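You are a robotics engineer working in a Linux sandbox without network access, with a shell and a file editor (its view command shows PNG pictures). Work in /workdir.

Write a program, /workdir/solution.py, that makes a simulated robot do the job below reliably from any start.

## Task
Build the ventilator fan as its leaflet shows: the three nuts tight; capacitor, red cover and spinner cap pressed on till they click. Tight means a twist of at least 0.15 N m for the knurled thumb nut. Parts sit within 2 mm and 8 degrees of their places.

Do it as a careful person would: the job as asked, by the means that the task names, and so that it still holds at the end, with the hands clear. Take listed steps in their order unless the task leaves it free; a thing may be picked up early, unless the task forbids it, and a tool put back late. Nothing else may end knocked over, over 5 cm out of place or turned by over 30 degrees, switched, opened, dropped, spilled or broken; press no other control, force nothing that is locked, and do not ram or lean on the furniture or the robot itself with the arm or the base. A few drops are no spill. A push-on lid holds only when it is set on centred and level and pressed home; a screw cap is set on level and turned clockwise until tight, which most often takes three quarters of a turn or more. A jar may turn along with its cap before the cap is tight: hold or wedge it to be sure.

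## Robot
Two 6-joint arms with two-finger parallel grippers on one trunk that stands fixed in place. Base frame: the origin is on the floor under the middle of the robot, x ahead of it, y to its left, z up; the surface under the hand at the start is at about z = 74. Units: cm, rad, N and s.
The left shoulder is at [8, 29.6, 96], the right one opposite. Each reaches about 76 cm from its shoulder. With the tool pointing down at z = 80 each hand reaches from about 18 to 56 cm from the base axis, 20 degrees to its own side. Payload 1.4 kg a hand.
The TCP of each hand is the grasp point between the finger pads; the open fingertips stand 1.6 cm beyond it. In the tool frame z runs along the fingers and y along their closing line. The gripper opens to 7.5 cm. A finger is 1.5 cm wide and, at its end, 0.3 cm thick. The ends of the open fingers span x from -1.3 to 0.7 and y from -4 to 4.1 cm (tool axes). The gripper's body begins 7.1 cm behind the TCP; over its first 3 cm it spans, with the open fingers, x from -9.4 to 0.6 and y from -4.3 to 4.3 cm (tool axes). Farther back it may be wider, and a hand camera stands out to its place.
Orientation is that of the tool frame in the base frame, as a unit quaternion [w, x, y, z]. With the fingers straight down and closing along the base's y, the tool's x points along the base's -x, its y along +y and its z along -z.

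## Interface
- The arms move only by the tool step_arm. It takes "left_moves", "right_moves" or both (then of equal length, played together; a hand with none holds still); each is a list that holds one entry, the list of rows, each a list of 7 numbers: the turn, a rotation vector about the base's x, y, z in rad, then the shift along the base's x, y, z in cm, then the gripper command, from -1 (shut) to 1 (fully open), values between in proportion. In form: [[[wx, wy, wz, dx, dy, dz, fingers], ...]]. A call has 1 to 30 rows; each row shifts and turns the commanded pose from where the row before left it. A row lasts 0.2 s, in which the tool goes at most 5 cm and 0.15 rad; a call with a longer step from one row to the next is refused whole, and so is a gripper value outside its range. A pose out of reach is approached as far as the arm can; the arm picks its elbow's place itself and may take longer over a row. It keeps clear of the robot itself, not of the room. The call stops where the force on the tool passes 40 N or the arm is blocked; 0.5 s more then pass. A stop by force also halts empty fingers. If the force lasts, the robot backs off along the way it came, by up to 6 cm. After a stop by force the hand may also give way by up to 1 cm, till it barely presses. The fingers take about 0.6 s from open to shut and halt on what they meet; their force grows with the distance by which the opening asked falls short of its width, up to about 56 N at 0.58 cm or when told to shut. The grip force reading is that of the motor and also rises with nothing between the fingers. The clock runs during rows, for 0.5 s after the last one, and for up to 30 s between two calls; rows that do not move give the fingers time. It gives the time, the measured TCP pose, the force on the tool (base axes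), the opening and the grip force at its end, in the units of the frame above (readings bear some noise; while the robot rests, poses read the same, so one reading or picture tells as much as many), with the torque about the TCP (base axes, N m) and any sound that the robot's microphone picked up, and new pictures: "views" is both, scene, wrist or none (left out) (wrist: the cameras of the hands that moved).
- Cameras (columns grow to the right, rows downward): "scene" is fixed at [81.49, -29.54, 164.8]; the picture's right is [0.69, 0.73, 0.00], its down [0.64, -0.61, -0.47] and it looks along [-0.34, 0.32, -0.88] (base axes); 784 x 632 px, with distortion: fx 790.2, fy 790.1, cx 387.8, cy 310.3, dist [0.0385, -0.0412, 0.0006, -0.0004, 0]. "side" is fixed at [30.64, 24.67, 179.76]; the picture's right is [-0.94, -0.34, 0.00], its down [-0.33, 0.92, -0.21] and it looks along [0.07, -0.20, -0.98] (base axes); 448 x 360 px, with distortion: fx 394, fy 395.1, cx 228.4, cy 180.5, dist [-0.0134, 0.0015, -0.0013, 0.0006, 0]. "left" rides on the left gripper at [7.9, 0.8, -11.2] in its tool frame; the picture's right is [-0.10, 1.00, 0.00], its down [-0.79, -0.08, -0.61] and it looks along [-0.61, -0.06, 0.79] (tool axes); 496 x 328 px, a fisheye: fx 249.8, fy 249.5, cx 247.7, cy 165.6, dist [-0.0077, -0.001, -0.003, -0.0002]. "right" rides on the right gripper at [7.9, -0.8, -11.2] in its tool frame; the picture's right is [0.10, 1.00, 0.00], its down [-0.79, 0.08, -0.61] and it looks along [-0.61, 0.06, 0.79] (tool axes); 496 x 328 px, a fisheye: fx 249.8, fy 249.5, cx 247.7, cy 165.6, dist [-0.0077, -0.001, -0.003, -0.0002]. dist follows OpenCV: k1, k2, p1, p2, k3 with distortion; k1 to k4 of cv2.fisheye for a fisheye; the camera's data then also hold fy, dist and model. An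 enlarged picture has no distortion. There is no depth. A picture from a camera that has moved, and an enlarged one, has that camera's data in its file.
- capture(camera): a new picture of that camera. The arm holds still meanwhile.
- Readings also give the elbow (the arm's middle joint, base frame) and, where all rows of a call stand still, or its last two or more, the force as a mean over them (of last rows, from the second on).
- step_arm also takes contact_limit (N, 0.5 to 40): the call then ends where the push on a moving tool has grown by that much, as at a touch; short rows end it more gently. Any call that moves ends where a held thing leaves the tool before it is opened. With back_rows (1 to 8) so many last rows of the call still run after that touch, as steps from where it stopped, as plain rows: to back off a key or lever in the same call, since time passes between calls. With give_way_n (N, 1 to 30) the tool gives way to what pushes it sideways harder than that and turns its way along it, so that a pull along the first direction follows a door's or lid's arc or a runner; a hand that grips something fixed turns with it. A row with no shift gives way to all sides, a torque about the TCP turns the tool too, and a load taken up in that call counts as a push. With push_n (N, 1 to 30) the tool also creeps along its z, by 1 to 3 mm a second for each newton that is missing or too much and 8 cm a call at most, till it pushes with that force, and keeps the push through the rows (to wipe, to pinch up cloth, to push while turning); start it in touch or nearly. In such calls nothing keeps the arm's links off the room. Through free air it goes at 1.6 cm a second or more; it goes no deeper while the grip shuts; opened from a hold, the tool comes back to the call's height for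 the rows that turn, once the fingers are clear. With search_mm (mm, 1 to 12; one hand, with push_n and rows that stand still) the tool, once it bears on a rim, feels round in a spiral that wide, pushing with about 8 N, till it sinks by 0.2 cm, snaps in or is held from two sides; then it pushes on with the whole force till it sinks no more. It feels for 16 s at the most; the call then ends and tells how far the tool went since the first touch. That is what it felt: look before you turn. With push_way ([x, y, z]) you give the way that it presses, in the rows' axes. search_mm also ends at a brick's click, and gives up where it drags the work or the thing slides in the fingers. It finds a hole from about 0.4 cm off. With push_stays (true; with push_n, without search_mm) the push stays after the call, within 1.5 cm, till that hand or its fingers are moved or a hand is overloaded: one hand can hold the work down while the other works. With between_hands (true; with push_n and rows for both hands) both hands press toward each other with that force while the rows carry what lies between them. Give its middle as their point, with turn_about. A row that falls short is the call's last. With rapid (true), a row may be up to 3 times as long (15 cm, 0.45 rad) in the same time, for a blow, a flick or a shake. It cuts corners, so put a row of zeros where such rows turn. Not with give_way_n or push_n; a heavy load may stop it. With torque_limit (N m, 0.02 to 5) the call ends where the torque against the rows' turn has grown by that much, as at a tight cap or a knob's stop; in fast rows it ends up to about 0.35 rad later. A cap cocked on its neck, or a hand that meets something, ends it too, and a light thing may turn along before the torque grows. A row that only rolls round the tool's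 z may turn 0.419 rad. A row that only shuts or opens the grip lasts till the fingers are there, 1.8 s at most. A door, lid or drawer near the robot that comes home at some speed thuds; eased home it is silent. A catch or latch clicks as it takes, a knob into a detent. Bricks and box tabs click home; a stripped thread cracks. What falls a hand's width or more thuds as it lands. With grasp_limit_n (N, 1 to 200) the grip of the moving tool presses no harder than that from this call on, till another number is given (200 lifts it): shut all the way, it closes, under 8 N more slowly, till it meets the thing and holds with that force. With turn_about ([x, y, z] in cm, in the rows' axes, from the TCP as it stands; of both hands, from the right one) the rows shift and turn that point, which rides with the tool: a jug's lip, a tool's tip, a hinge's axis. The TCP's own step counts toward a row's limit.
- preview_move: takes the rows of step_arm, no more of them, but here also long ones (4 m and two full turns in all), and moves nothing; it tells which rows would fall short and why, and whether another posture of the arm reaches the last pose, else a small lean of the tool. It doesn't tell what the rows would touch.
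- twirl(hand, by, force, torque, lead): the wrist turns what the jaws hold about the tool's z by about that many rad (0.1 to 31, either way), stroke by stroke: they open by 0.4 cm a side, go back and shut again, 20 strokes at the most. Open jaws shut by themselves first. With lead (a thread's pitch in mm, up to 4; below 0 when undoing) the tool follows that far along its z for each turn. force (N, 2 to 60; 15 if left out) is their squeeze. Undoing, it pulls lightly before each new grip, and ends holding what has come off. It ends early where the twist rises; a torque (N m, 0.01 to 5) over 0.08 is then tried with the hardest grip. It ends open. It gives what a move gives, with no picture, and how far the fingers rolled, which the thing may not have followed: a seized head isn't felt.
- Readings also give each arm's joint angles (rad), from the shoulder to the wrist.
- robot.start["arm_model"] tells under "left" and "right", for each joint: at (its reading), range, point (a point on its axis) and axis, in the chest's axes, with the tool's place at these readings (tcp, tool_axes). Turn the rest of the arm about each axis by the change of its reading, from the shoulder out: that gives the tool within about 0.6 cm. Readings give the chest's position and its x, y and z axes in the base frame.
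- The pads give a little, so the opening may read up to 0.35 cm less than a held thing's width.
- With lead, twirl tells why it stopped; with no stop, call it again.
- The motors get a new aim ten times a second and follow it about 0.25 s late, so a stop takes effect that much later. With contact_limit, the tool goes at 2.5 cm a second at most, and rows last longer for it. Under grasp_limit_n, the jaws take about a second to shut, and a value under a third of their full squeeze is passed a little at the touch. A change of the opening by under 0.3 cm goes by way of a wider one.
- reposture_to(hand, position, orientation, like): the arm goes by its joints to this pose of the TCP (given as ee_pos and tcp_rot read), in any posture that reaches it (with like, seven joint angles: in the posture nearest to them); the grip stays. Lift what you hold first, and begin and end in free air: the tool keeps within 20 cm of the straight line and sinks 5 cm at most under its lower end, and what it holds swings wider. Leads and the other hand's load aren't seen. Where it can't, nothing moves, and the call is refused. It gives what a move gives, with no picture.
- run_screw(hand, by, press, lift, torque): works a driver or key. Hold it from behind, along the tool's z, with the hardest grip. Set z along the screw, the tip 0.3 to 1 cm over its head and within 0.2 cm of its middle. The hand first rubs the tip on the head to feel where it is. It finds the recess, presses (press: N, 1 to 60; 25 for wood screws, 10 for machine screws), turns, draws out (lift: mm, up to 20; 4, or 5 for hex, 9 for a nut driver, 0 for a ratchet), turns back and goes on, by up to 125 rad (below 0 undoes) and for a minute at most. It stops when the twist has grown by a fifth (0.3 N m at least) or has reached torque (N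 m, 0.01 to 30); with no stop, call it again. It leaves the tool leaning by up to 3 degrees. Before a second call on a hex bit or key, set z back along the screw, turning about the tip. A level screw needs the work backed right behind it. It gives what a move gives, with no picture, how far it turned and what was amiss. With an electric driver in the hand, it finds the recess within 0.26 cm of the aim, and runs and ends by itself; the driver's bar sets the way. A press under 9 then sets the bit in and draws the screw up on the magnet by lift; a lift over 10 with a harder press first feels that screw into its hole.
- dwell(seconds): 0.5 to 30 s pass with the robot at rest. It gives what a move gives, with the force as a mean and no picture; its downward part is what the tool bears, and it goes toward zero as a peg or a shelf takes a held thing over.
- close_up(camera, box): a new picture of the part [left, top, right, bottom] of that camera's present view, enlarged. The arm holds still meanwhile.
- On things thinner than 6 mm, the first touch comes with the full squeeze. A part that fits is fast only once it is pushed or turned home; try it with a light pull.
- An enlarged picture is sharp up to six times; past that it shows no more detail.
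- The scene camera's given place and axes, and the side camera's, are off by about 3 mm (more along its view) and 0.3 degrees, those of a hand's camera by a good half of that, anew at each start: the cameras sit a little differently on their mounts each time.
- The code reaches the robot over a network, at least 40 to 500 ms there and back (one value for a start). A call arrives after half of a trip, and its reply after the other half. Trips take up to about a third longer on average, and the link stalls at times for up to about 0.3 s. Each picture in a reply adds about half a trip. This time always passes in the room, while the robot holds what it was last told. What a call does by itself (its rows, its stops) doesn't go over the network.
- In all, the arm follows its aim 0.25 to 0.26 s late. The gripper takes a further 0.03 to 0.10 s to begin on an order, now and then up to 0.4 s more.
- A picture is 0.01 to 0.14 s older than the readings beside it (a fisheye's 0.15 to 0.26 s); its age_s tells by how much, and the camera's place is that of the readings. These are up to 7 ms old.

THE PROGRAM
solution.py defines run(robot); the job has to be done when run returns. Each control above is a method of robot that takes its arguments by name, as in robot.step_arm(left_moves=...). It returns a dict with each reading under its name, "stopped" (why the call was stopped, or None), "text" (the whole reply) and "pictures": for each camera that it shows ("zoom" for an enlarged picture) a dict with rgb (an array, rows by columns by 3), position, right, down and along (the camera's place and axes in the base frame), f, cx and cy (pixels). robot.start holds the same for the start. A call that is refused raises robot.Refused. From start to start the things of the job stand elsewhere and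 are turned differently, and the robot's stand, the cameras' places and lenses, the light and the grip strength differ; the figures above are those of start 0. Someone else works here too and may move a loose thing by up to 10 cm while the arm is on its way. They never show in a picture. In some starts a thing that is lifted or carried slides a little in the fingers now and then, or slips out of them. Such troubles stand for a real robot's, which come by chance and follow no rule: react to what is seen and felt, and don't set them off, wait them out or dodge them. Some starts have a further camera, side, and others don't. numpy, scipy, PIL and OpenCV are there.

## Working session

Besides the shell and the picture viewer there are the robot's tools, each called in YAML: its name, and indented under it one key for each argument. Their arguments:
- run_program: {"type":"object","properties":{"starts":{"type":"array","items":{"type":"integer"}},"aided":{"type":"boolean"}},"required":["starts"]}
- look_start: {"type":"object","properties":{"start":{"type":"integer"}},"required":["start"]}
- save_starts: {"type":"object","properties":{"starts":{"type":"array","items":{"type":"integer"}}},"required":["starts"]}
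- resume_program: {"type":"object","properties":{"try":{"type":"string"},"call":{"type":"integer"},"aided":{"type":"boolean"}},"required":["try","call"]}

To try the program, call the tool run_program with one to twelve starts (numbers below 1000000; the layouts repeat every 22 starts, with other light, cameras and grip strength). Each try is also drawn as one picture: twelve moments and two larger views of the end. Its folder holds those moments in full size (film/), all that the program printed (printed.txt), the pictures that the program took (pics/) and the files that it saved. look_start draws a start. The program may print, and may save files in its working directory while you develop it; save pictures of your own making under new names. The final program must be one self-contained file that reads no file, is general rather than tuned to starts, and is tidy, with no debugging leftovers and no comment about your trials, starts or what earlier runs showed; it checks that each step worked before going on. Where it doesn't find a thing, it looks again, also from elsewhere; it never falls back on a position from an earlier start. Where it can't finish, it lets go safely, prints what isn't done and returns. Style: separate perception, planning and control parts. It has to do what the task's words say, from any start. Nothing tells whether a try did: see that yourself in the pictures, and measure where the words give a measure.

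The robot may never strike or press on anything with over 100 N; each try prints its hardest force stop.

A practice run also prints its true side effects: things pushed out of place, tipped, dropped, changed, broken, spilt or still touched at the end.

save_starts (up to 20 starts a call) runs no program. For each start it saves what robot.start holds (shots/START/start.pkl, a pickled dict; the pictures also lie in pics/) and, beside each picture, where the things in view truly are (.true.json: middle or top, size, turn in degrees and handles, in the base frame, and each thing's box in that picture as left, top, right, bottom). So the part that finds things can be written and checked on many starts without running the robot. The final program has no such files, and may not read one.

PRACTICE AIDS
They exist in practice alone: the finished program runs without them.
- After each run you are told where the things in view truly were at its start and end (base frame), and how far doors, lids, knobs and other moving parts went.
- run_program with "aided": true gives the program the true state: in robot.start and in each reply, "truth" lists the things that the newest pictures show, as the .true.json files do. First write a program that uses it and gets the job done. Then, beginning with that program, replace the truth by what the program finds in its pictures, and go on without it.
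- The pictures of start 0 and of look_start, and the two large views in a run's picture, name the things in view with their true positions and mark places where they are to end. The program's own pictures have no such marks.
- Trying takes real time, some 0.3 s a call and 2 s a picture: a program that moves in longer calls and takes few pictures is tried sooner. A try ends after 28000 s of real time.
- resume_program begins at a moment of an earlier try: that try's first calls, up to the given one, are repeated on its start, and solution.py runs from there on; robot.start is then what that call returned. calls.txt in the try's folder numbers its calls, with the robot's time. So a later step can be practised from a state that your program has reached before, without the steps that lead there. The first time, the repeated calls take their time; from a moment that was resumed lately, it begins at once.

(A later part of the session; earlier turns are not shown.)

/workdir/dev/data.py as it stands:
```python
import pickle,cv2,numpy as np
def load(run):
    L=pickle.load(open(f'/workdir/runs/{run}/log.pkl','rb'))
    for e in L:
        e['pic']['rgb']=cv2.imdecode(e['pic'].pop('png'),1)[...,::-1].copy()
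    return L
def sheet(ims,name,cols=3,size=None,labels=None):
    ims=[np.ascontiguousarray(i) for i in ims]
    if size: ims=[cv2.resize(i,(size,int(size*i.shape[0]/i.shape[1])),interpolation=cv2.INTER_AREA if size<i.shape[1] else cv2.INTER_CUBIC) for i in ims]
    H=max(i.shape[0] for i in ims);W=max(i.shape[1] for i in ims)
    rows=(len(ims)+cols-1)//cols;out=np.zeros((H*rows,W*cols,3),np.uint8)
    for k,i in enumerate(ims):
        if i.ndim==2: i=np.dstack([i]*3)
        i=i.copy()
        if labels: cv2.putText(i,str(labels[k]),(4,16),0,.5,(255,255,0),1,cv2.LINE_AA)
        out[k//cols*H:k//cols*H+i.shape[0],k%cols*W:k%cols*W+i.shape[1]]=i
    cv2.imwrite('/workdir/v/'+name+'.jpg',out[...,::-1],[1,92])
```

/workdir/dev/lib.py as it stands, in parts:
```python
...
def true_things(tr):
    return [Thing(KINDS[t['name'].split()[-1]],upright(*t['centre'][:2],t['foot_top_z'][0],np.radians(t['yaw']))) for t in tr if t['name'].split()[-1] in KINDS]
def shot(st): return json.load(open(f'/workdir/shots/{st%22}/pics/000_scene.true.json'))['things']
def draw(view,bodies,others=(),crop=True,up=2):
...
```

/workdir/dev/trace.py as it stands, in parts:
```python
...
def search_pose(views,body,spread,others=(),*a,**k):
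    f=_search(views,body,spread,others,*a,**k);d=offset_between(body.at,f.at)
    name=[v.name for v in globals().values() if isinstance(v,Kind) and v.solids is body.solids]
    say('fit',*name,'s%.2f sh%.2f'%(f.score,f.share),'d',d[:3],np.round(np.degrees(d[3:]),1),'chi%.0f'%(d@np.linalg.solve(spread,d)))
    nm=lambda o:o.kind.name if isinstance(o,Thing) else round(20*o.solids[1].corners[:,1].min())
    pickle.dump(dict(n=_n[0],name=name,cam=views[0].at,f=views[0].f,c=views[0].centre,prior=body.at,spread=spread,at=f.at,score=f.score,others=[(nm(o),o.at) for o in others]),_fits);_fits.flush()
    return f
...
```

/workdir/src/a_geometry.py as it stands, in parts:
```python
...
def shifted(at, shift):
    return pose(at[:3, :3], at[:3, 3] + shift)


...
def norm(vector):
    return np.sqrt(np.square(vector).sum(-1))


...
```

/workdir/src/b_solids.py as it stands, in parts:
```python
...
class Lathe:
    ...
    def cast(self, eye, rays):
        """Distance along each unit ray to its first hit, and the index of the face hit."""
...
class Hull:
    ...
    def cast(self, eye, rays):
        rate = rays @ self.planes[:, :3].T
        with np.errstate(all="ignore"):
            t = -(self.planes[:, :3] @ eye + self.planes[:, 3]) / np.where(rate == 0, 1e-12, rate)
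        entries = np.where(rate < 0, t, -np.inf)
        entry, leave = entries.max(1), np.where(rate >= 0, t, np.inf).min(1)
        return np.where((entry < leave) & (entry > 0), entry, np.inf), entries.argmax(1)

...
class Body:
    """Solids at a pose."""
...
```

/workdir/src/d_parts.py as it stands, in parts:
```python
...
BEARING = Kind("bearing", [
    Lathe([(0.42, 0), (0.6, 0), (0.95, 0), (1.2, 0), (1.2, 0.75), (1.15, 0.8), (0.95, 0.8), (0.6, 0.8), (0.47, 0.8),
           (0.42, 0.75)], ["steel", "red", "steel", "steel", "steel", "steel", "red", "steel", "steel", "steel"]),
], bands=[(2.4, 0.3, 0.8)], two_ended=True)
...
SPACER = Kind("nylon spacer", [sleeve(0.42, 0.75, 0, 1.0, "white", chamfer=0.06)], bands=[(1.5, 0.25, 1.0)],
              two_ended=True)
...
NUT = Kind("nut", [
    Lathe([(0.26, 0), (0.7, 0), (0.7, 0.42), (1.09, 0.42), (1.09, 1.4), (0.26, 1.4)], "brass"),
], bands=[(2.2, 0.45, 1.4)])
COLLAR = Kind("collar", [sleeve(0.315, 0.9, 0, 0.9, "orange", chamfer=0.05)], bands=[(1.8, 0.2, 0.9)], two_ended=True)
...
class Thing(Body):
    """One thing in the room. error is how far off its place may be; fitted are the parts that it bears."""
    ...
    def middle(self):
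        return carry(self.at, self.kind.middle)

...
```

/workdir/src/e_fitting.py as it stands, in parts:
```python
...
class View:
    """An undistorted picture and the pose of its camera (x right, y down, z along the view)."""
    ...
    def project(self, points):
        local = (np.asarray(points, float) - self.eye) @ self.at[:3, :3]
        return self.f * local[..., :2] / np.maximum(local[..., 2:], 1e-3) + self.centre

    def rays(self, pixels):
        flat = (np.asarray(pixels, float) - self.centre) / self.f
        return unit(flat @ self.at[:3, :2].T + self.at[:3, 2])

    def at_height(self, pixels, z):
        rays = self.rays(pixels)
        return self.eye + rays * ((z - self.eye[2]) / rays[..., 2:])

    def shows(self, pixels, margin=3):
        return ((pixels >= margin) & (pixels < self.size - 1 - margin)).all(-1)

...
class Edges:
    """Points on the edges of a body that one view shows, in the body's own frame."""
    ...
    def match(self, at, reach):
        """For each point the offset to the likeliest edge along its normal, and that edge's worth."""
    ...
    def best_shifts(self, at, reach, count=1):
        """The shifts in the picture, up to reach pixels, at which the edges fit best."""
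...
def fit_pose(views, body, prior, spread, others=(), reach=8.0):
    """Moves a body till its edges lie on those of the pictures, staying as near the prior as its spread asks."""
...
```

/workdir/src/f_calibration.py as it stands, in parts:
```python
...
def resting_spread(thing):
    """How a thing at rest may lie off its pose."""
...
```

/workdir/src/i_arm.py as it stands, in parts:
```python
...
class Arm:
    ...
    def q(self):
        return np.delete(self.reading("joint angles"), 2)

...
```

```bash
cd /workdir
export OPENBLAS_NUM_THREADS=1; cat > /tmp/a.py <<'E'
exec(open('/workdir/dev/lib.py').read())
runs=['005_start%d'%k for k in (0,2,3,4,10,17)]+['011_start%d'%k for k in (1,6,7,11,14,15,18,19)]
ims=[]
for r in runs:
    L=load(r); ims.append([e for e in L if e['tag']=='full'][0]['pic']['rgb']); print(r,[(t,sum(e['tag']==t for e in L)) for t in set(e['tag'] for e in L)])
sheet(ims[:6],'full_a',3,500,runs[:6]); sheet(ims[6:],'full_b',3,500,runs[6:])
print(shot(0)[0]); print([t['name'] for t in shot(0)])
E
python /tmp/a.py; ls runs/011_start66 | head -30
```

```text
005_start0 [('tile', 12), ('full', 2), ('frame', 2), ('posez', 14), ('pose', 14)]
005_start2 [('tile', 9), ('full', 2), ('frame', 2), ('posez', 14), ('pose', 14)]
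005_start3 [('tile', 9), ('full', 2), ('frame', 2), ('posez', 14), ('pose', 14)]
005_start4 [('tile', 9), ('full', 2), ('frame', 2), ('posez', 14), ('pose', 14)]
005_start10 [('tile', 9), ('full', 2), ('frame', 2), ('posez', 14), ('pose', 14)]
005_start17 [('tile', 9), ('full', 2), ('frame', 2), ('posez', 14), ('pose', 14)]
011_start1 [('tile', 9), ('full', 1), ('hand', 32)]
011_start6 [('tile', 9), ('full', 1), ('hand', 32)]
011_start7 [('tile', 9), ('full', 1), ('hand', 32)]
011_start11 [('tile', 9), ('full', 1), ('hand', 32)]
011_start14 [('tile', 9), ('full', 1), ('hand', 32)]
011_start15 [('tile', 9), ('full', 1), ('hand', 32)]
011_start18 [('tile', 9), ('full', 1), ('hand', 32)]
011_start19 [('tile', 9), ('full', 1), ('hand', 32)]
{'name': 'ventilator frame', 'centre': [48.7, 5.4, 77.3], 'size': [17.0, 15.0, 6.6], 'yaw': -85.0, 'tilt': 0, 'foot_top_z': [74.0, 80.6], 'box': [324, 235, 497, 390]}
['ventilator frame', 'long distance tube', 'long distance tube', 'long distance tube', 'red-sealed bearing', 'red-sealed bearing', 'small wound stator', 'cage rotor', 'nylon spacer', 'three-eared end shield', 'shaft collar', 'fan propeller', 'porcelain fuse carrier', 'knurled thumb nut', 'knurled thumb nut', 'knurled thumb nut']
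calls.txt
film
film.png
fits.pkl
pics
printed.txt
replies.pkl
solution.py
state_s11_147.pkl
state_s12_172.pkl
state_s13_313.pkl
state_s14_451.pkl
state_s3_40.pkl
state_s4_71.pkl
state_s5_102.pkl
trace.txt
```

View /workdir/v/full_a.jpg

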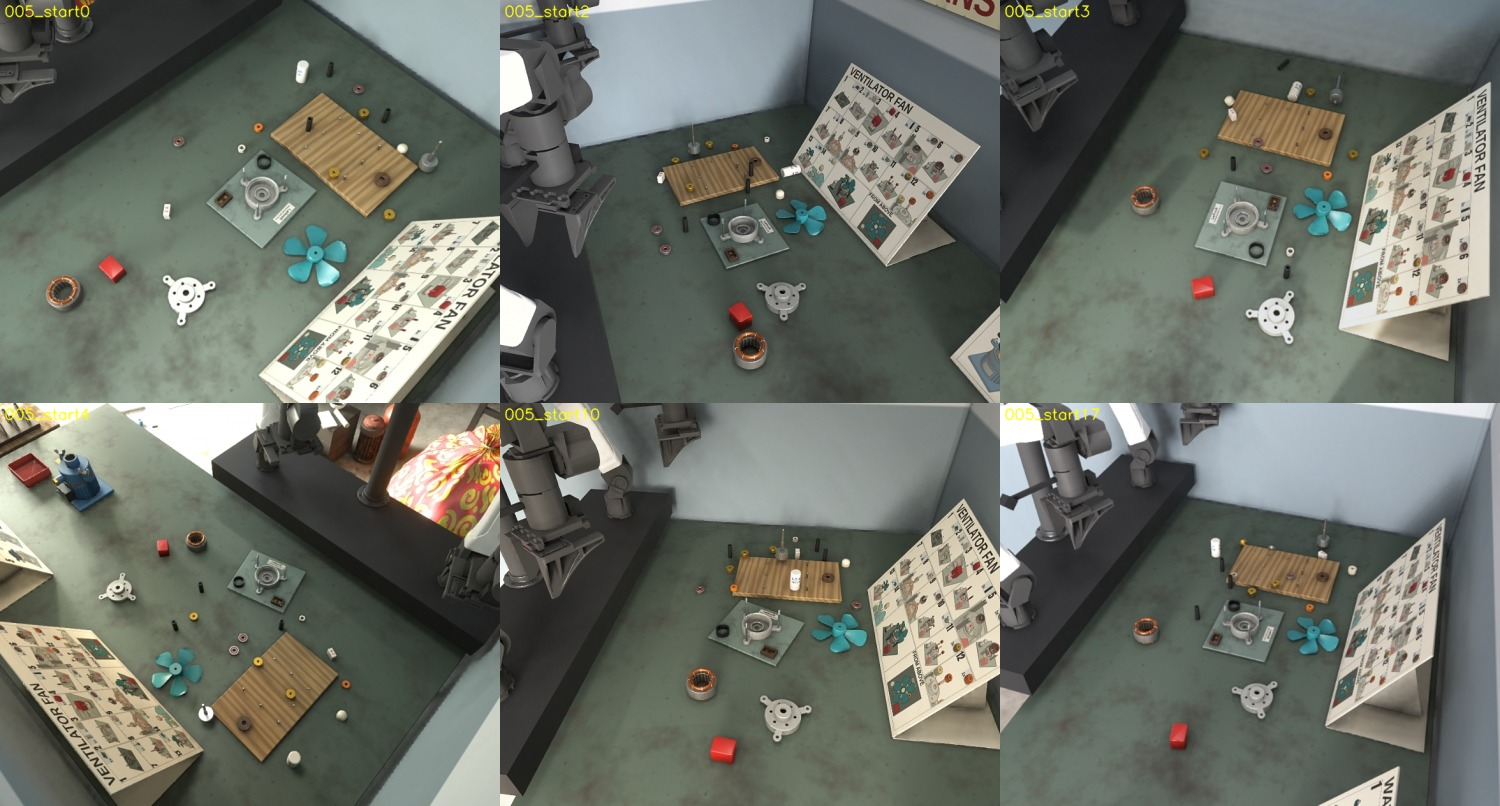

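View /workdir/v/full_b.jpg

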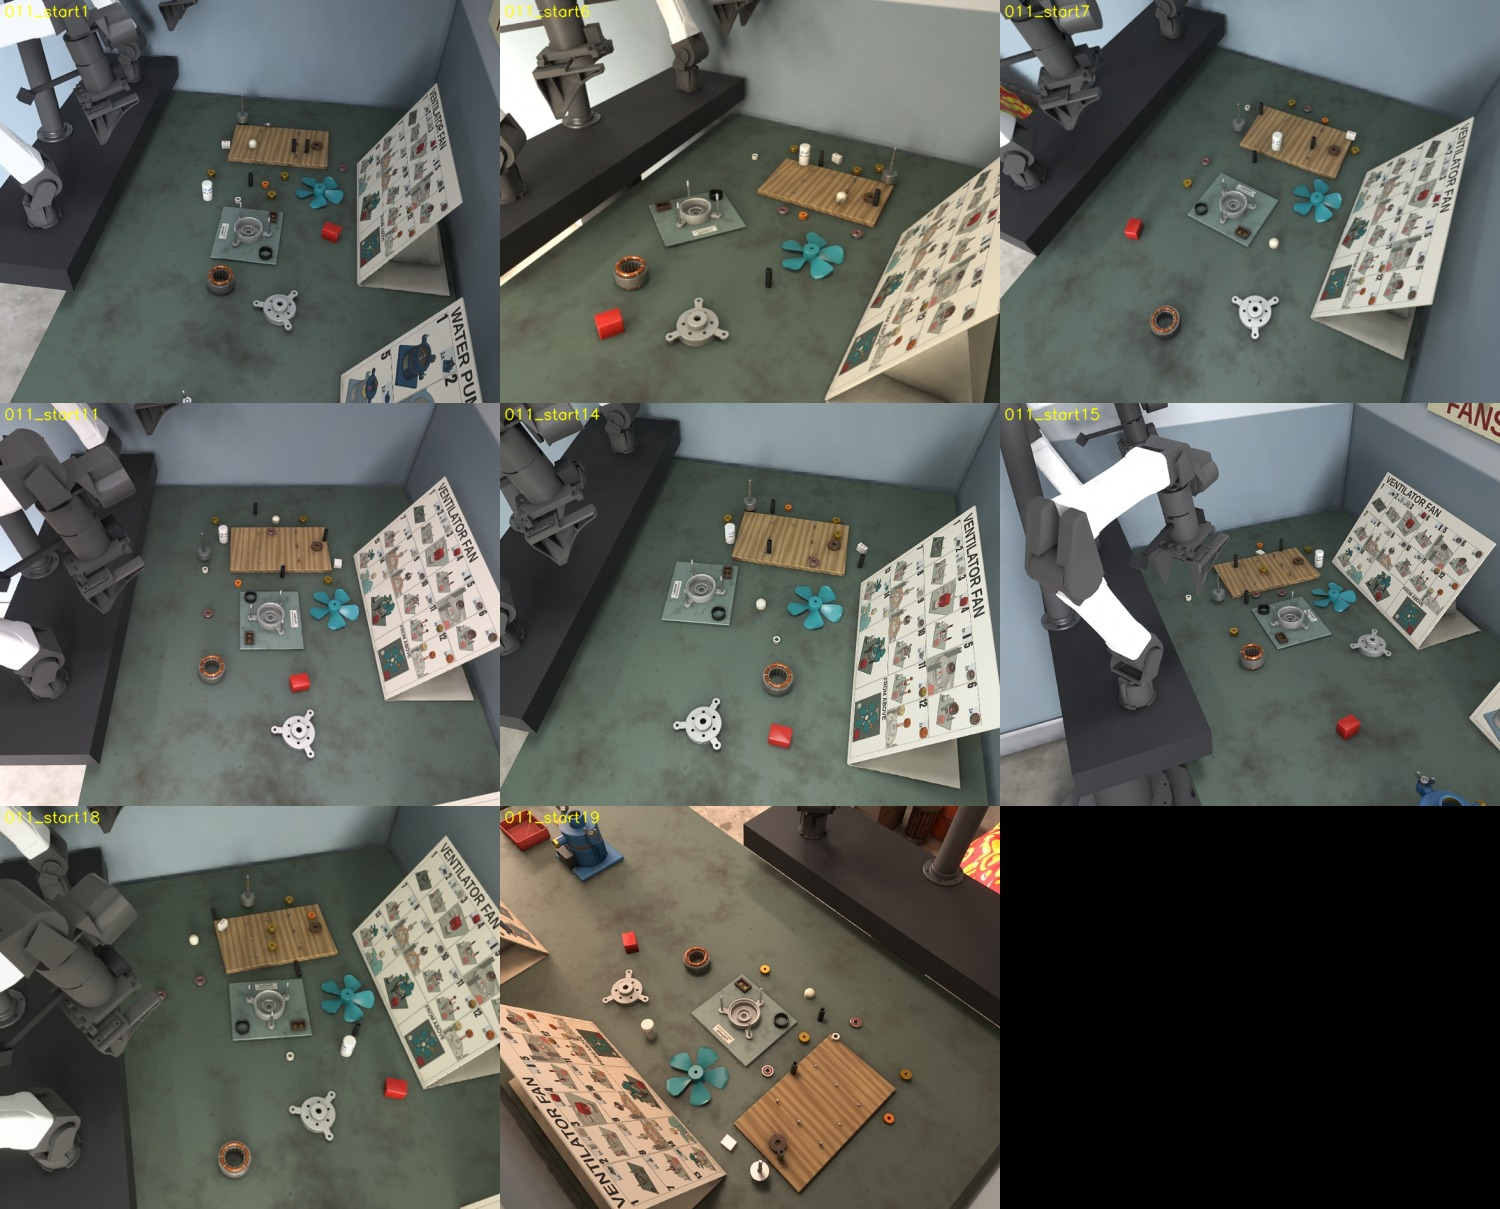

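```bash
cd /workdir; export OPENBLAS_NUM_THREADS=1; cat > /tmp/a.py <<'E'
exec(open('/workdir/dev/lib.py').read())
for r in ['005_start0','011_start19','011_start15']:
    L=load(r)
    for e in L:
        if e['tag'] in('full','tile'):
            p=e['pic'];print(r,e['tag'],p['rgb'].shape,round(p['f'],1),round(p['cx'],1),round(p['cy'],1),np.array(p['along']).round(3),np.median(p['rgb'].reshape(-1,3),0),[k for k in p if k not in('rgb','f','cx','cy','along','right','down','position')])
import pickle
s=pickle.load(open('shots/0/start.pkl','rb'));print({k:v for k,v in s['pictures']['scene'].items() if k!='rgb'})
E
python /tmp/a.py
```

```text
005_start0 full (632, 784, 3) 790.2 387.8 310.3 [-0.34  0.32 -0.88] [109. 119. 102.] ['fy', 'dist', 'model', 'age_s']
005_start0 full (360, 448, 3) 394.0 228.4 180.5 [ 0.07 -0.2  -0.98] [110. 117. 102.] ['fy', 'dist', 'model', 'age_s']
005_start0 tile (636, 784, 3) 2390.6 1165.3 787.5 [-0.34  0.32 -0.88] [90. 93. 93.] ['age_s']
005_start0 tile (636, 784, 3) 2386.9 1164.3 227.1 [-0.34  0.32 -0.88] [135. 149. 131.] ['age_s']
005_start0 tile (636, 784, 3) 2393.9 1165.5 -332.3 [-0.34  0.32 -0.88] [116. 128. 113.] ['age_s']
005_start0 tile (636, 784, 3) 2379.6 647.8 785.8 [-0.34  0.32 -0.88] [82. 94. 82.] ['age_s']
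005_start0 tile (636, 784, 3) 2379.6 647.8 227.3 [-0.34  0.32 -0.88] [110. 124. 108.] ['age_s']
005_start0 tile (636, 784, 3) 2381.2 647.7 -330.0 [-0.34  0.32 -0.88] [132. 145. 128.] ['age_s']
005_start0 tile (636, 784, 3) 2378.2 128.7 785.6 [-0.34  0.32 -0.88] [81. 93. 80.] ['age_s']
005_start0 tile (636, 784, 3) 2378.2 128.7 227.4 [-0.34  0.32 -0.88] [109. 124. 101.] ['age_s']
005_start0 tile (636, 784, 3) 2380.4 128.7 -329.9 [-0.34  0.32 -0.88] [139. 152. 135.] ['age_s']
005_start0 tile (636, 784, 3) 2391.6 -392.7 787.8 [-0.34  0.32 -0.88] [78. 91. 79.] ['age_s']
005_start0 tile (636, 784, 3) 2386.9 -391.5 227.1 [-0.34  0.32 -0.88] [105. 113.  92.] ['age_s']
005_start0 tile (636, 784, 3) 2390.8 -391.7 -331.8 [-0.34  0.32 -0.88] [181. 182. 161.] ['age_s']
011_start19 full (632, 784, 3) 727.3 387.8 310.3 [-0.36 -0.38 -0.85] [107.  98.  77.] ['fy', 'dist', 'model', 'age_s']
011_start19 tile (636, 784, 3) 1970.1 1041.8 836.1 [-0.36 -0.38 -0.85] [121. 109.  91.] ['age_s']
011_start19 tile (636, 784, 3) 1963.7 1040.3 302.9 [-0.36 -0.38 -0.85] [112. 102.  82.] ['age_s']
011_start19 tile (636, 784, 3) 1970.1 1041.4 -229.8 [-0.36 -0.38 -0.85] [114. 102.  85.] ['age_s']
011_start19 tile (636, 784, 3) 1955.9 380.6 833.0 [-0.36 -0.38 -0.85] [106.  99.  82.] ['age_s']
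011_start19 tile (636, 784, 3) 1955.9 380.6 302.7 [-0.36 -0.38 -0.85] [104.  98.  79.] ['age_s']
011_start19 tile (636, 784, 3) 1956.9 380.5 -226.9 [-0.36 -0.38 -0.85] [105.  94.  68.] ['age_s']
011_start19 tile (636, 784, 3) 1968.0 -280.6 835.8 [-0.36 -0.38 -0.85] [78. 66. 61.] ['age_s']
011_start19 tile (636, 784, 3) 1963.7 -279.6 302.9 [-0.36 -0.38 -0.85] [85. 82. 66.] ['age_s']
011_start19 tile (636, 784, 3) 1968.5 -280.5 -229.3 [-0.36 -0.38 -0.85] [74. 71. 57.] ['age_s']
011_start15 full (632, 784, 3) 850.1 387.8 310.3 [ 0.3   0.75 -0.59] [88. 96. 91.] ['fy', 'dist', 'model', 'age_s']
011_start15 tile (636, 784, 3) 2299.4 1041.8 836.0 [ 0.3   0.75 -0.59] [78. 86. 92.] ['age_s']
011_start15 tile (636, 784, 3) 2294.2 1040.8 302.7 [ 0.3   0.75 -0.59] [67. 67. 67.] ['age_s']
011_start15 tile (636, 784, 3) 2299.4 1041.5 -229.6 [ 0.3   0.75 -0.59] [70. 71. 75.] ['age_s']
011_start15 tile (636, 784, 3) 2285.2 380.7 833.4 [ 0.3   0.75 -0.59] [136. 152. 163.] ['age_s']
011_start15 tile (636, 784, 3) 2284.6 380.6 302.8 [ 0.3   0.75 -0.59] [79. 89. 81.] ['age_s']
011_start15 tile (636, 784, 3) 2285.9 380.6 -227.4 [ 0.3   0.75 -0.59] [ 92. 103.  95.] ['age_s']
011_start15 tile (636, 784, 3) 2297.5 -280.8 835.6 [ 0.3   0.75 -0.59] [107. 117. 123.] ['age_s']
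011_start15 tile (636, 784, 3) 2294.2 -280.1 302.7 [ 0.3   0.75 -0.59] [85. 98. 91.] ['age_s']
011_start15 tile (636, 784, 3) 2297.5 -280.3 -229.3 [ 0.3   0.75 -0.59] [86. 98. 90.] ['age_s']
{'position': array([ 81.49, -29.54, 164.8 ]), 'right': array([0.69, 0.73, 0.  ]), 'down': array([ 0.64, -0.61, -0.47]), 'along': array([-0.34,  0.32, -0.88]), 'f': 790.2, 'cx': 387.8, 'cy': 310.3, 'fy': 790.1, 'dist': array([ 0.04, -0.04,  0.  , -0.  ,  0.  ]), 'model': 'radial', 'age_s': 0.048}
```

```bash
cd /workdir; export OPENBLAS_NUM_THREADS=1; cat > src/g_finding.py <<'E'
def stitched(whole, tiles, zoom=2.7):
    """One enlarged picture from tiles, each brought to the exposure of the whole picture."""
    size = tuple(int(zoom * side) for side in whole["rgb"].shape[1::-1])
    result = {**whole, "rgb": np.zeros((size[1], size[0], 3), np.uint8)}
    result.update({key: zoom * whole[key] for key in ("f", "cx", "cy")})
    for tile in tiles:
        def mapping(target):
            scale = target["f"] / tile["f"]
            return np.array([[scale, 0, target["cx"] - scale * tile["cx"]],
                             [0, scale, target["cy"] - scale * tile["cy"]]])
        same = cv2.warpAffine(whole["rgb"], mapping(whole), tile["rgb"].shape[1::-1], flags=cv2.WARP_INVERSE_MAP)
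        pair = np.array([image[::6, ::6].reshape(-1, 3) for image in (same, tile["rgb"])], float)
        pair = pair[:, ((pair > 25) & (pair < 235)).all((0, 2))]
        gain = np.median(pair[0] / pair[1], 0) if pair.size else np.ones(3)
        cv2.warpAffine(cv2.transform(tile["rgb"], np.diag(gain)), mapping(result), size, result["rgb"],
                       cv2.INTER_LINEAR, cv2.BORDER_TRANSPARENT)
    return result


E
cat >> dev/lib.py <<'E'
RUNS={**{k:'005_start%d'%k for k in (0,2,3,4,10,17)},**{k:'011_start%d'%k for k in (1,6,7,11,14,15,18,19)}}
def mosaic(k):
    L=load(RUNS[k]);return stitched([e for e in L if e['tag']=='full'][0]['pic'],[e['pic'] for e in L if e['tag']=='tile'])
def crop(view,point,half):
    c=view.project(point);h=int(half*view.scale(point));lo=np.clip(np.round(c).astype(int)-h,0,view.size-8);hi=np.clip(lo+2*h,0,view.size)
    return View(dict(rgb=np.ascontiguousarray(view.rgb[lo[1]:hi[1],lo[0]:hi[0]]),f=view.f,cx=view.centre[0]-lo[0],cy=view.centre[1]-lo[1]),view.at)
E
cat > /tmp/a.py <<'E'
exec(open('/workdir/dev/lib.py').read())
ims=[];lab=[]
for k in (0,1,2,3,4,6,10,14,15,17,19):
    v=View(mosaic(k))
    if k==15: cv2.imwrite('v/mos.jpg',cv2.resize(v.rgb[...,::-1],None,fx=.6,fy=.6,interpolation=cv2.INTER_AREA))
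    for t in shot(k):
        n=t['name'].split()[-1]
        if n in('frame','propeller','stator','shield'): continue
        ims.append(cv2.resize(crop(v,np.array(t['centre']),5.5 if n=='rotor' else 2.8).rgb,(112,112),interpolation=cv2.INTER_AREA));lab.append('%d'%k)
    while len(ims)%12: ims.append(np.zeros((112,112,3),np.uint8));lab.append('')
sheet(ims,'crops',12,None,lab)
E
python /tmp/a.py
```

```text
(no output)
```

View /workdir/v/crops.jpg

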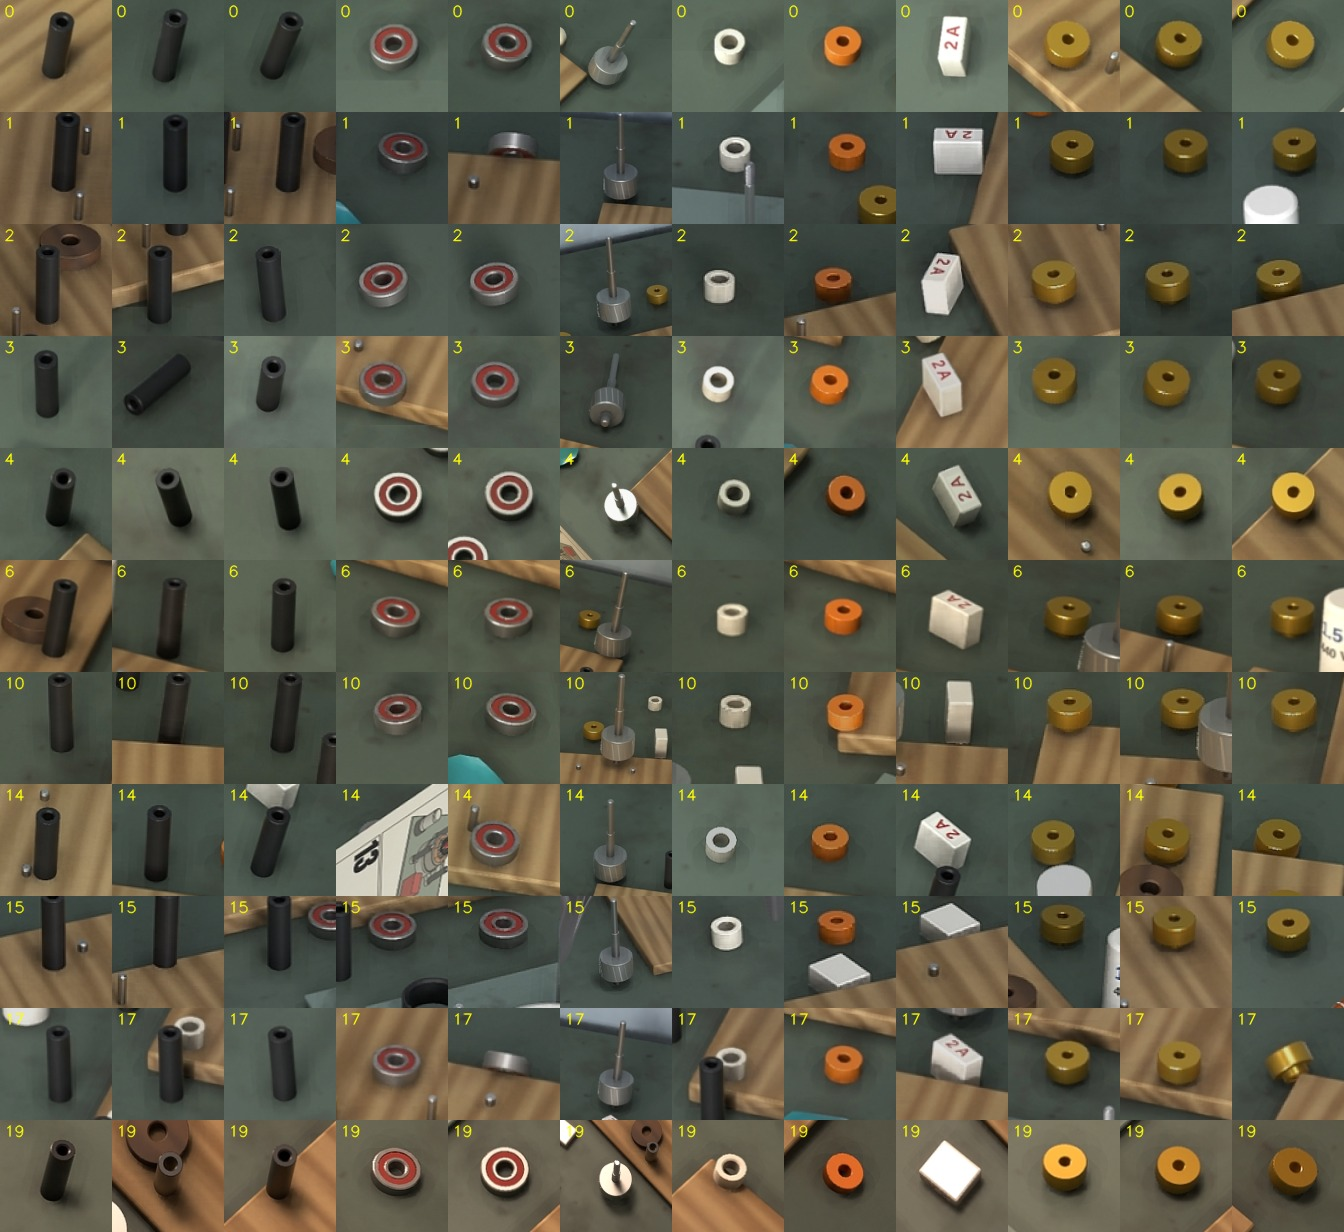

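View /workdir/v/mos.jpg

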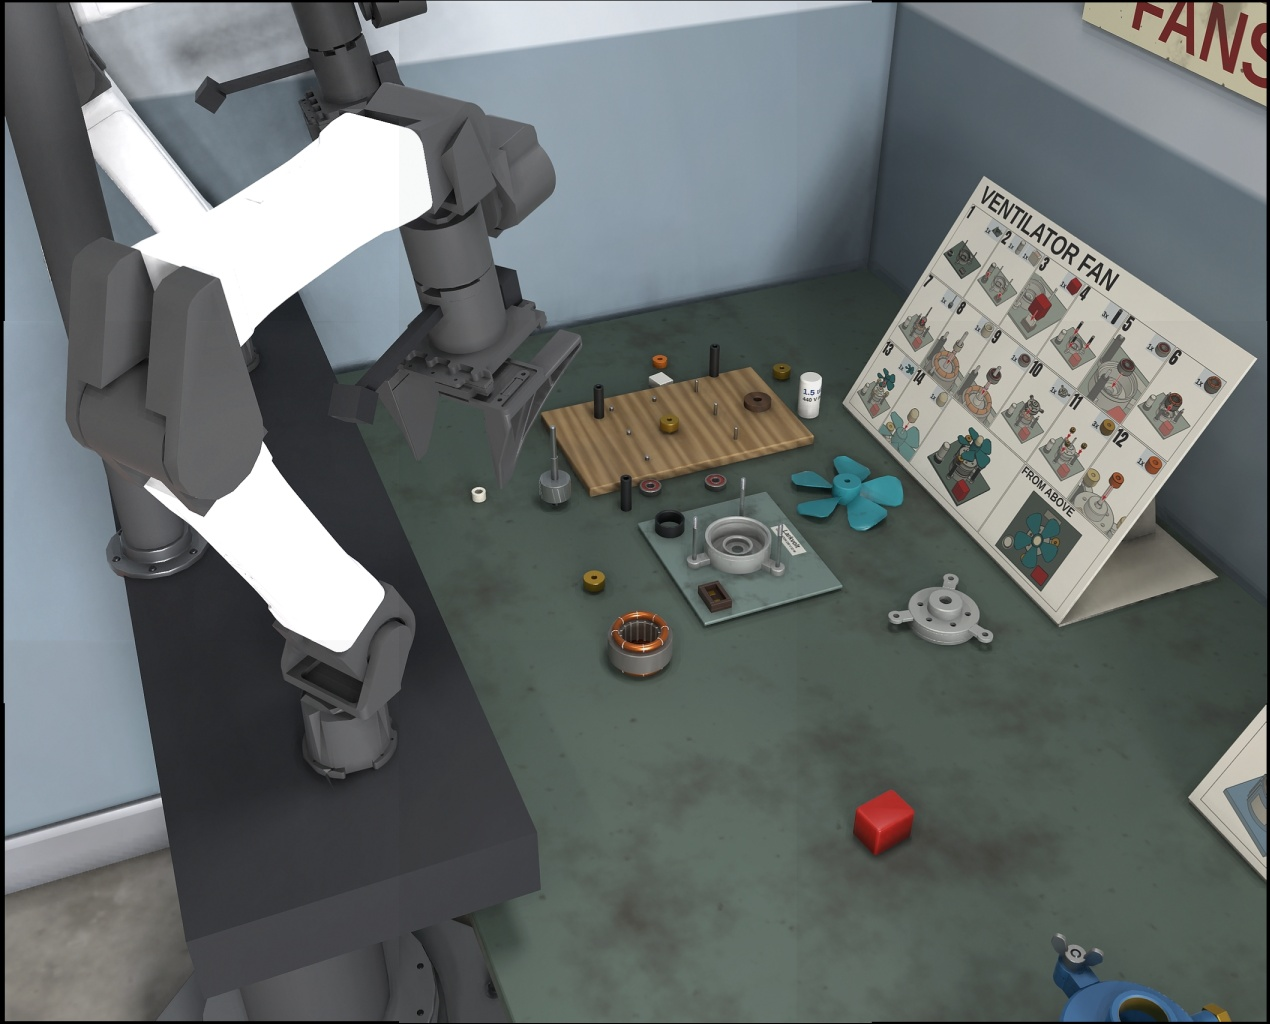

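```bash
cd /workdir; export OPENBLAS_NUM_THREADS=1; cat > /tmp/a.py <<'E'
exec(open('/workdir/dev/lib.py').read())
import pickle
def feat(rgb):
    l=np.log(rgb.astype(np.float32)+12);return np.stack([l.mean(-1),l[...,0]-l[...,1],l[...,2]-l[...,1]],-1)
S={};FT={}
for k in RUNS:
    m=mosaic(k);v=View(m);cv2.imwrite('dev/mos%d.png'%k,v.rgb[...,::-1]);pickle.dump({a:b for a,b in m.items() if a!='rgb'},open('dev/mos%d.pkl'%k,'wb'))
    g=np.stack(np.meshgrid(np.arange(24,68,.5),np.arange(-40,38,.5),[74]),-1).reshape(-1,3);px=v.project(g);px=px[v.shows(px)].astype(int)
    F=feat(v.rgb[px[:,1],px[:,0]]);t0=np.median(F,0);near=np.abs(F-t0)[:,1:].max(1)<.06;t0=np.median(F[near],0)
    print(k,t0,near.mean().round(2),F[near].std(0));S.setdefault('table',[]).append(F[near][::20]-t0)
    T=true_things([t for t in shot(k) if t['tilt']<5]);out=[]
    for th in T:
        c=crop(v,th.middle,th.kind.radius+th.kind.height/2+2.5);f=search_pose([c],th,resting_spread(Thing(th.kind,th.at,.5)),[o for o in T if o is not th and norm(o.middle-th.middle)<15])
        if f.score<.25: print('  low',th.kind.name,round(f.score,2));continue
        out.append((th.kind.name,f.at,f.score))
        yy,xx=np.mgrid[0:c.size[1]:2,0:c.size[0]:2];p=np.stack([xx.ravel(),yy.ravel()],1);d,col=Body(th.solids,f.at).cast(c.eye,c.rays(p));col=col.reshape(xx.shape)
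        for name in set(col.ravel())-{''}:
            mk=cv2.erode((col==name).astype(np.uint8),np.ones((2,2)))>0
            x=feat(c.rgb[yy[mk],xx[mk]])-t0
            if len(x): S.setdefault(th.kind.name.split()[-1]+':'+name,[]).append(x[np.random.randint(0,len(x),150)])
    FT[k]=out
for n,x in S.items():
    x=np.vstack(x);q=np.percentile(x,[5,25,50,75,95],axis=0);print('%-18s'%n,' | '.join(' '.join('%5.2f'%a for a in q[:,j]) for j in range(3)))
pickle.dump((S,FT),open('dev/colours.pkl','wb'))
E
time python /tmp/a.py
```

```text
0 [ 4.83 -0.11 -0.12] 0.76 [0.18 0.02 0.01]
2 [ 4.46 -0.11 -0.08] 0.73 [0.15 0.02 0.01]
3 [ 4.68 -0.1  -0.11] 0.75 [0.24 0.02 0.02]
4 [ 4.66 -0.08 -0.14] 0.72 [0.22 0.03 0.02]
10 [ 4.63 -0.08 -0.15] 0.73 [0.16 0.02 0.01]
  low tube 0.23
  low bearing 0.14
  low bearing 0.17
  low rotor 0.2
  low nylon spacer 0.16
  low collar 0.2
  low nut 0.17
  low nut 0.16
  low nut 0.18
17 [ 4.56 -0.1  -0.08] 0.74 [0.16 0.02 0.01]
1 [ 4.44 -0.13 -0.05] 0.73 [0.17 0.02 0.02]
  low bearing 0.16
  low rotor 0.13
  low nylon spacer 0.22
  low collar 0.18
  low nut 0.23
6 [ 4.55 -0.07 -0.16] 0.72 [0.17 0.02 0.01]
7 [ 4.54 -0.13 -0.07] 0.76 [0.16 0.02 0.01]
  low tube 0.22
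  low bearing 0.18
  low bearing 0.18
  low rotor 0.15
  low nylon spacer 0.18
  low collar 0.14
  low nut 0.14
  low nut 0.13
11 [ 4.65 -0.08 -0.06] 0.75 [0.19 0.02 0.01]
14 [ 4.67 -0.12 -0.1 ] 0.75 [0.18 0.02 0.01]
  low bearing 0.08
15 [ 4.54 -0.12 -0.07] 0.68 [0.16 0.02 0.01]
  low tube 0.23
  low bearing 0.11
  low bearing 0.11
  low rotor 0.16
  low nylon spacer 0.15
  low collar 0.07
  low propeller 0.07
  low nut 0.13
  low nut 0.12
  low nut 0.18
18 [ 4.53 -0.1  -0.14] 0.76 [0.16 0.02 0.01]
  low tube 0.19
  low bearing 0.11
  low rotor 0.15
  low collar 0.05
  low fuse carrier 0.09
  low nut 0.12
  low nut 0.06
  low nut 0.08
19 [ 4.73  0.04 -0.18] 0.76 [0.22 0.02 0.01]
table              -0.30 -0.14  0.00  0.11  0.23 | -0.03 -0.01  0.00  0.01  0.04 | -0.02 -0.01  0.00  0.01  0.03
frame:black        -1.59 -1.15 -0.85 -0.65 -0.26 | -0.04  0.02  0.06  0.08  0.11 | -0.01  0.04  0.06  0.08  0.11
frame:plate        -0.03  0.14  0.24  0.31  0.37 | -0.03 -0.01 -0.00  0.01  0.02 |  0.02  0.03  0.03  0.04  0.05
frame:steel        -0.22 -0.01  0.10  0.22  0.67 |  0.00  0.04  0.07  0.09  0.11 |  0.02  0.04  0.05  0.07  0.10
frame:grey         -0.30  0.10  0.31  0.48  0.66 |  0.06  0.09  0.10  0.11  0.12 |  0.02  0.04  0.05  0.06  0.07
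frame:white        -0.00  0.48  0.64  0.74  0.88 |  0.07  0.10  0.11  0.12  0.13 |  0.02  0.04  0.05  0.06  0.09
frame:brown        -1.14 -0.73 -0.45 -0.31 -0.07 |  0.14  0.25  0.28  0.32  0.37 | -0.46 -0.06 -0.02  0.01  0.05
tube:black         -1.45 -0.94 -0.76 -0.56 -0.14 | -0.01  0.06  0.10  0.15  0.28 | -0.21 -0.01  0.04  0.07  0.11
bearing:red        -0.39 -0.23 -0.17 -0.10  0.15 |  0.15  0.65  0.79  0.88  0.96 | -0.02  0.00  0.02  0.04  0.08
bearing:steel      -1.14 -0.51 -0.19  0.12  0.69 |  0.00  0.07  0.11  0.17  0.29 | -0.14 -0.02  0.02  0.06  0.08
stator:copper      -0.84 -0.41 -0.19  0.06  0.59 |  0.14  0.31  0.57  0.69  0.73 | -0.63 -0.53 -0.34 -0.06  0.04
stator:iron        -0.86 -0.59 -0.12  0.20  0.45 |  0.06  0.12  0.14  0.17  0.27 | -0.08 -0.02  0.01  0.03  0.05
rotor:steel        -0.42 -0.14  0.04  0.26  0.89 | -0.00  0.06  0.08  0.12  0.19 | -0.06  0.00  0.04  0.08  0.12
spacer:white       -0.60 -0.08  0.59  0.71  0.84 |  0.06  0.10  0.12  0.14  0.18 | -0.10 -0.03  0.00  0.03  0.10
shield:grey        -0.33  0.49  0.63  0.73  0.87 |  0.09  0.10  0.11  0.11  0.12 | -0.01  0.05  0.06  0.07  0.10
collar:orange      -1.02 -0.33 -0.00  0.13  0.20 |  0.49  0.59  0.64  0.69  0.80 | -1.03 -0.81 -0.66 -0.58 -0.35
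propeller:teal     -0.12  0.02  0.13  0.26  0.47 | -0.78 -0.70 -0.64 -0.54 -0.27 |  0.09  0.12  0.14  0.14  0.16
carrier:white      -0.18  0.39  0.66  0.80  0.94 |  0.06  0.11  0.13  0.15  0.30 | -0.11  0.01  0.03  0.05  0.10
nut:brass          -1.02 -0.50 -0.21  0.01  0.35 |  0.17  0.28  0.30  0.33  0.43 | -1.01 -0.82 -0.75 -0.64 -0.25
real	0m11.018s
user	0m10.840s
sys	0m0.132s
```

```bash
cd /workdir; export OPENBLAS_NUM_THREADS=1; cat >> dev/lib.py <<'E'
import pickle
def mos(k): return View({**pickle.load(open('/workdir/dev/mos%d.pkl'%k,'rb')),'rgb':cv2.imread('/workdir/dev/mos%d.png'%k)[...,::-1].copy()})
E
cat > /tmp/a.py <<'E'
exec(open('/workdir/dev/lib.py').read())
ims=[];lab=[]
for k in (10,18,7,0):
    v=mos(k);T=true_things([t for t in shot(k) if t['tilt']<5]);n=0
    for th in T:
        if th.kind not in(NUT,BEARING,COLLAR,SPACER) or n>=6: continue
        c=crop(v,th.middle,th.kind.radius+th.kind.height/2+2.5);f=search_pose([c],th,resting_spread(Thing(th.kind,th.at,.5)),[o for o in T if o is not th and norm(o.middle-th.middle)<15]);n+=1
        ims.append(draw(c,[Body(th.solids,f.at)],up=3));lab.append('%d %.2f %s'%(k,f.score,(f.at-th.at)[:3,3].round(1)))
sheet(ims,'crops',6,220,lab)
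E
time python /tmp/a.py
```

```text
real	0m0.922s
user	0m0.843s
sys	0m0.044s
```

View /workdir/v/crops.jpg

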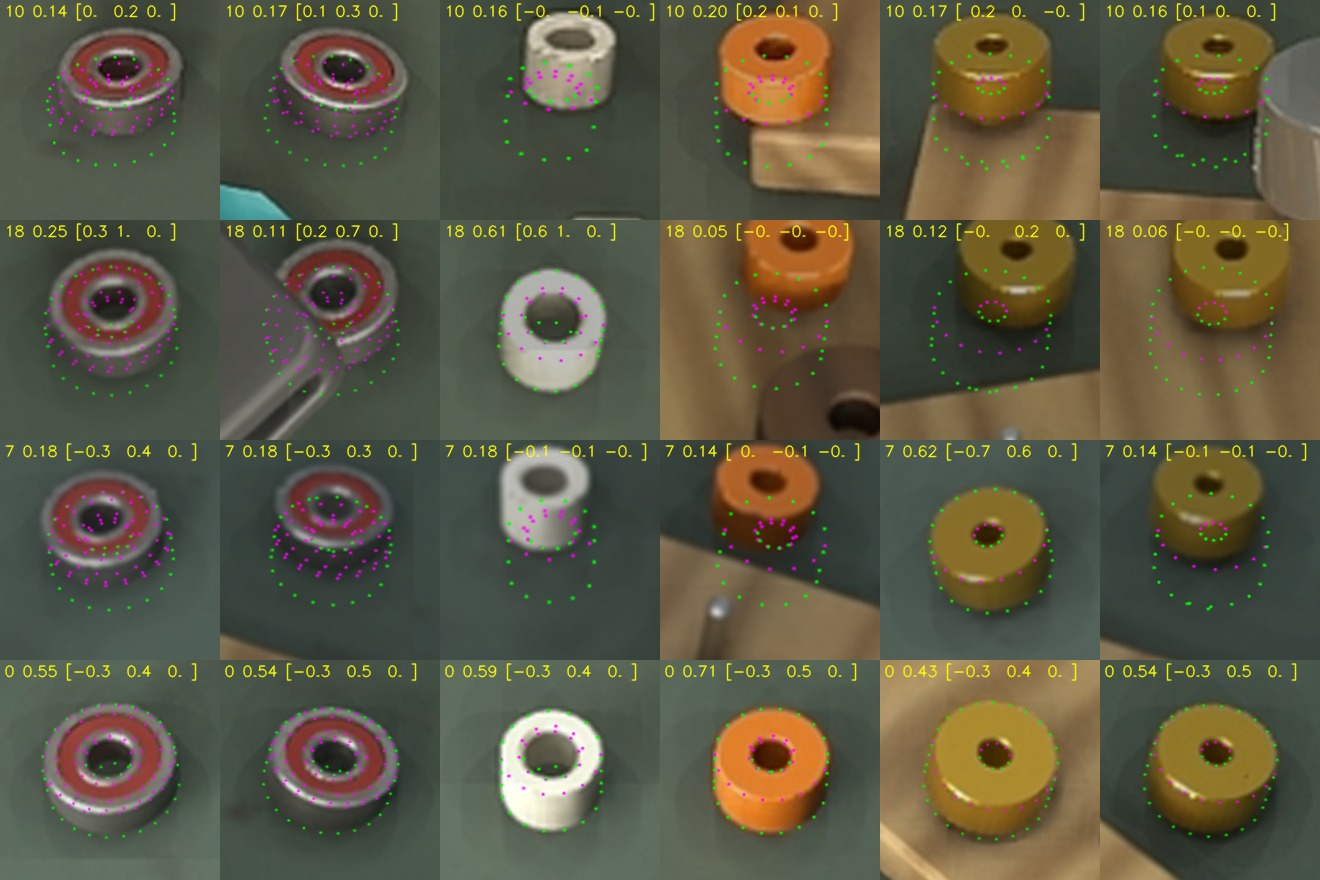

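```bash
cd /workdir; export OPENBLAS_NUM_THREADS=1; cat > /tmp/a.py <<'E'
exec(open('/workdir/dev/lib.py').read())
v=mos(7);T=true_things([t for t in shot(7) if t['tilt']<5]);th=[t for t in T if t.kind is SPACER][0]
c=crop(v,th.middle,4);e=Edges(c,th);print(c.scale(th.middle),c.size,len(e.points),e.best_shifts(th.at,30,3))
sp=resting_spread(Thing(th.kind,th.at,.5))
for s,shift in e.best_shifts(th.at,30,3):
    p=c.at_height(c.project(th.middle)+shift,th.middle[2])-th.middle
    f=fit_pose([c],Body(th.solids,shifted(th.at,p)),th.at,sp);print(p,(f.at-th.at)[:3,3],f.score)
    f=fit_pose([c],Body(th.solids,shifted(th.at,p)),shifted(th.at,p),sp);print('  ',(f.at-th.at)[:3,3],f.score)
    f=fit_pose([c],Body(th.solids,shifted(th.at,p)),th.at,sp,reach=3);print('  ',(f.at-th.at)[:3,3],f.score)
E
time python /tmp/a.py
```

```text
14.373619981769439 [114 114] 39 [(0.6757993645082085, array([ -3., -12.])), (0.30169104393255913, array([-6.,  0.])), (0.1516182550181777, array([ -3., -21.]))]
[-0.7   0.99  0.  ] [-0.08 -0.08 -0.  ] 0.18325346481188795
   [-0.74  1.05  0.  ] 0.6232811488079418
   [-0.08 -0.03  0.  ] 0.1785976236005846
[-0.38 -0.18  0.  ] [-0.08 -0.08 -0.  ] 0.18355197760364322
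   [-0.34 -0.18 -0.  ] 0.21537135987658745
   [-0.08 -0.08 -0.  ] 0.18337706941444865
[-1.09  1.81  0.  ] [-0.08 -0.08 -0.  ] 0.18316788256760658
   [-1.16  1.93  0.  ] 0.1396452233271387
   [-0.08 -0.08 -0.  ] 0.1824808934328149
real	0m0.440s
user	0m0.396s
sys	0m0.044s
```

```bash
cd /workdir; export OPENBLAS_NUM_THREADS=1; cat >> /tmp/a.py <<'E'
at=shifted(th.at,[-.74,1.05,0]);f=fit_pose([c],Body(th.solids,at),at,sp);print(np.sqrt(np.diag(f.spread)),np.sqrt(np.diag(sp)))
e=Edges(c,Body(th.solids,at));w,n,o,worth=e.match(at,8);print(o,worth,e.weights)
E
time python /tmp/a.py | tail -8
```

```text
   [-0.08 -0.08 -0.  ] 0.18337706941444865
[-1.09  1.81  0.  ] [-0.08 -0.08 -0.  ] 0.18316788256760658
   [-1.16  1.93  0.  ] 0.1396452233271387
   [-0.08 -0.08 -0.  ] 0.1824808934328149
[0.07 0.1  0.06 0.   0.   0.  ] [0.5  0.5  0.06 0.   0.   0.  ]
[ 0.29  0.28 -0.01 -0.29  0.64 -0.19 -0.1  -0.08  3.08  2.58  3.   -0.36 -0.49  0.02 -0.06 -0.11 -2.86 -3.31  1.08  0.15  0.15  0.4  -3.82 -3.94 -3.37 -2.94  0.9   0.45
  0.28  0.13  0.18  0.26  0.81  0.97  0.93  0.95 -0.43  0.08  0.29] [0.8  0.8  0.78 0.65 0.33 0.8  0.8  0.8  0.53 0.67 0.77 0.58 0.81 0.82 0.81 0.81 0.8  0.79 0.72 0.71 0.76 0.75 0.77 0.82 0.8  0.81 0.77 0.75 0.73 0.75 0.77 0.68 0.7
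 0.75 0.76 0.58 0.73 0.8  0.8 ] [1.  1.  1.  1.  1.  1.  1.  1.  0.5 0.5 0.5 0.5 0.5 1.  1.  1.  0.5 0.5 0.5 0.5 0.5 1.  0.5 0.5 0.5 0.5 0.5 0.5 0.5 1.  1.  1.  1.  0.5 0.5 1.  1.  1.  1. ]
real	0m0.405s
user	0m0.374s
sys	0m0.032s
```

```bash
cd /workdir; export OPENBLAS_NUM_THREADS=1; cat > /tmp/a.py <<'E'
exec(open('/workdir/dev/lib.py').read())
P={0:(302,71),2:(291,171),3:(294,91),4:(294,355),10:(295,177),17:(215,145),1:(207,190),6:(304,154),7:(277,141),11:(223,131),14:(229,131),15:(319,155),18:(348,240),19:(148,222)}
ims=[];lab=[]
for k,p in P.items():
    v=mos(k);c=np.array(p)*784/500*2.7;ims.append(cv2.resize(cv2.getRectSubPix(v.rgb,(130,130),tuple(c)),(260,260),interpolation=cv2.INTER_CUBIC));lab.append(k)
sheet(ims,'crops',5,None,lab)
E
python /tmp/a.py
```

```text
(no output)
```

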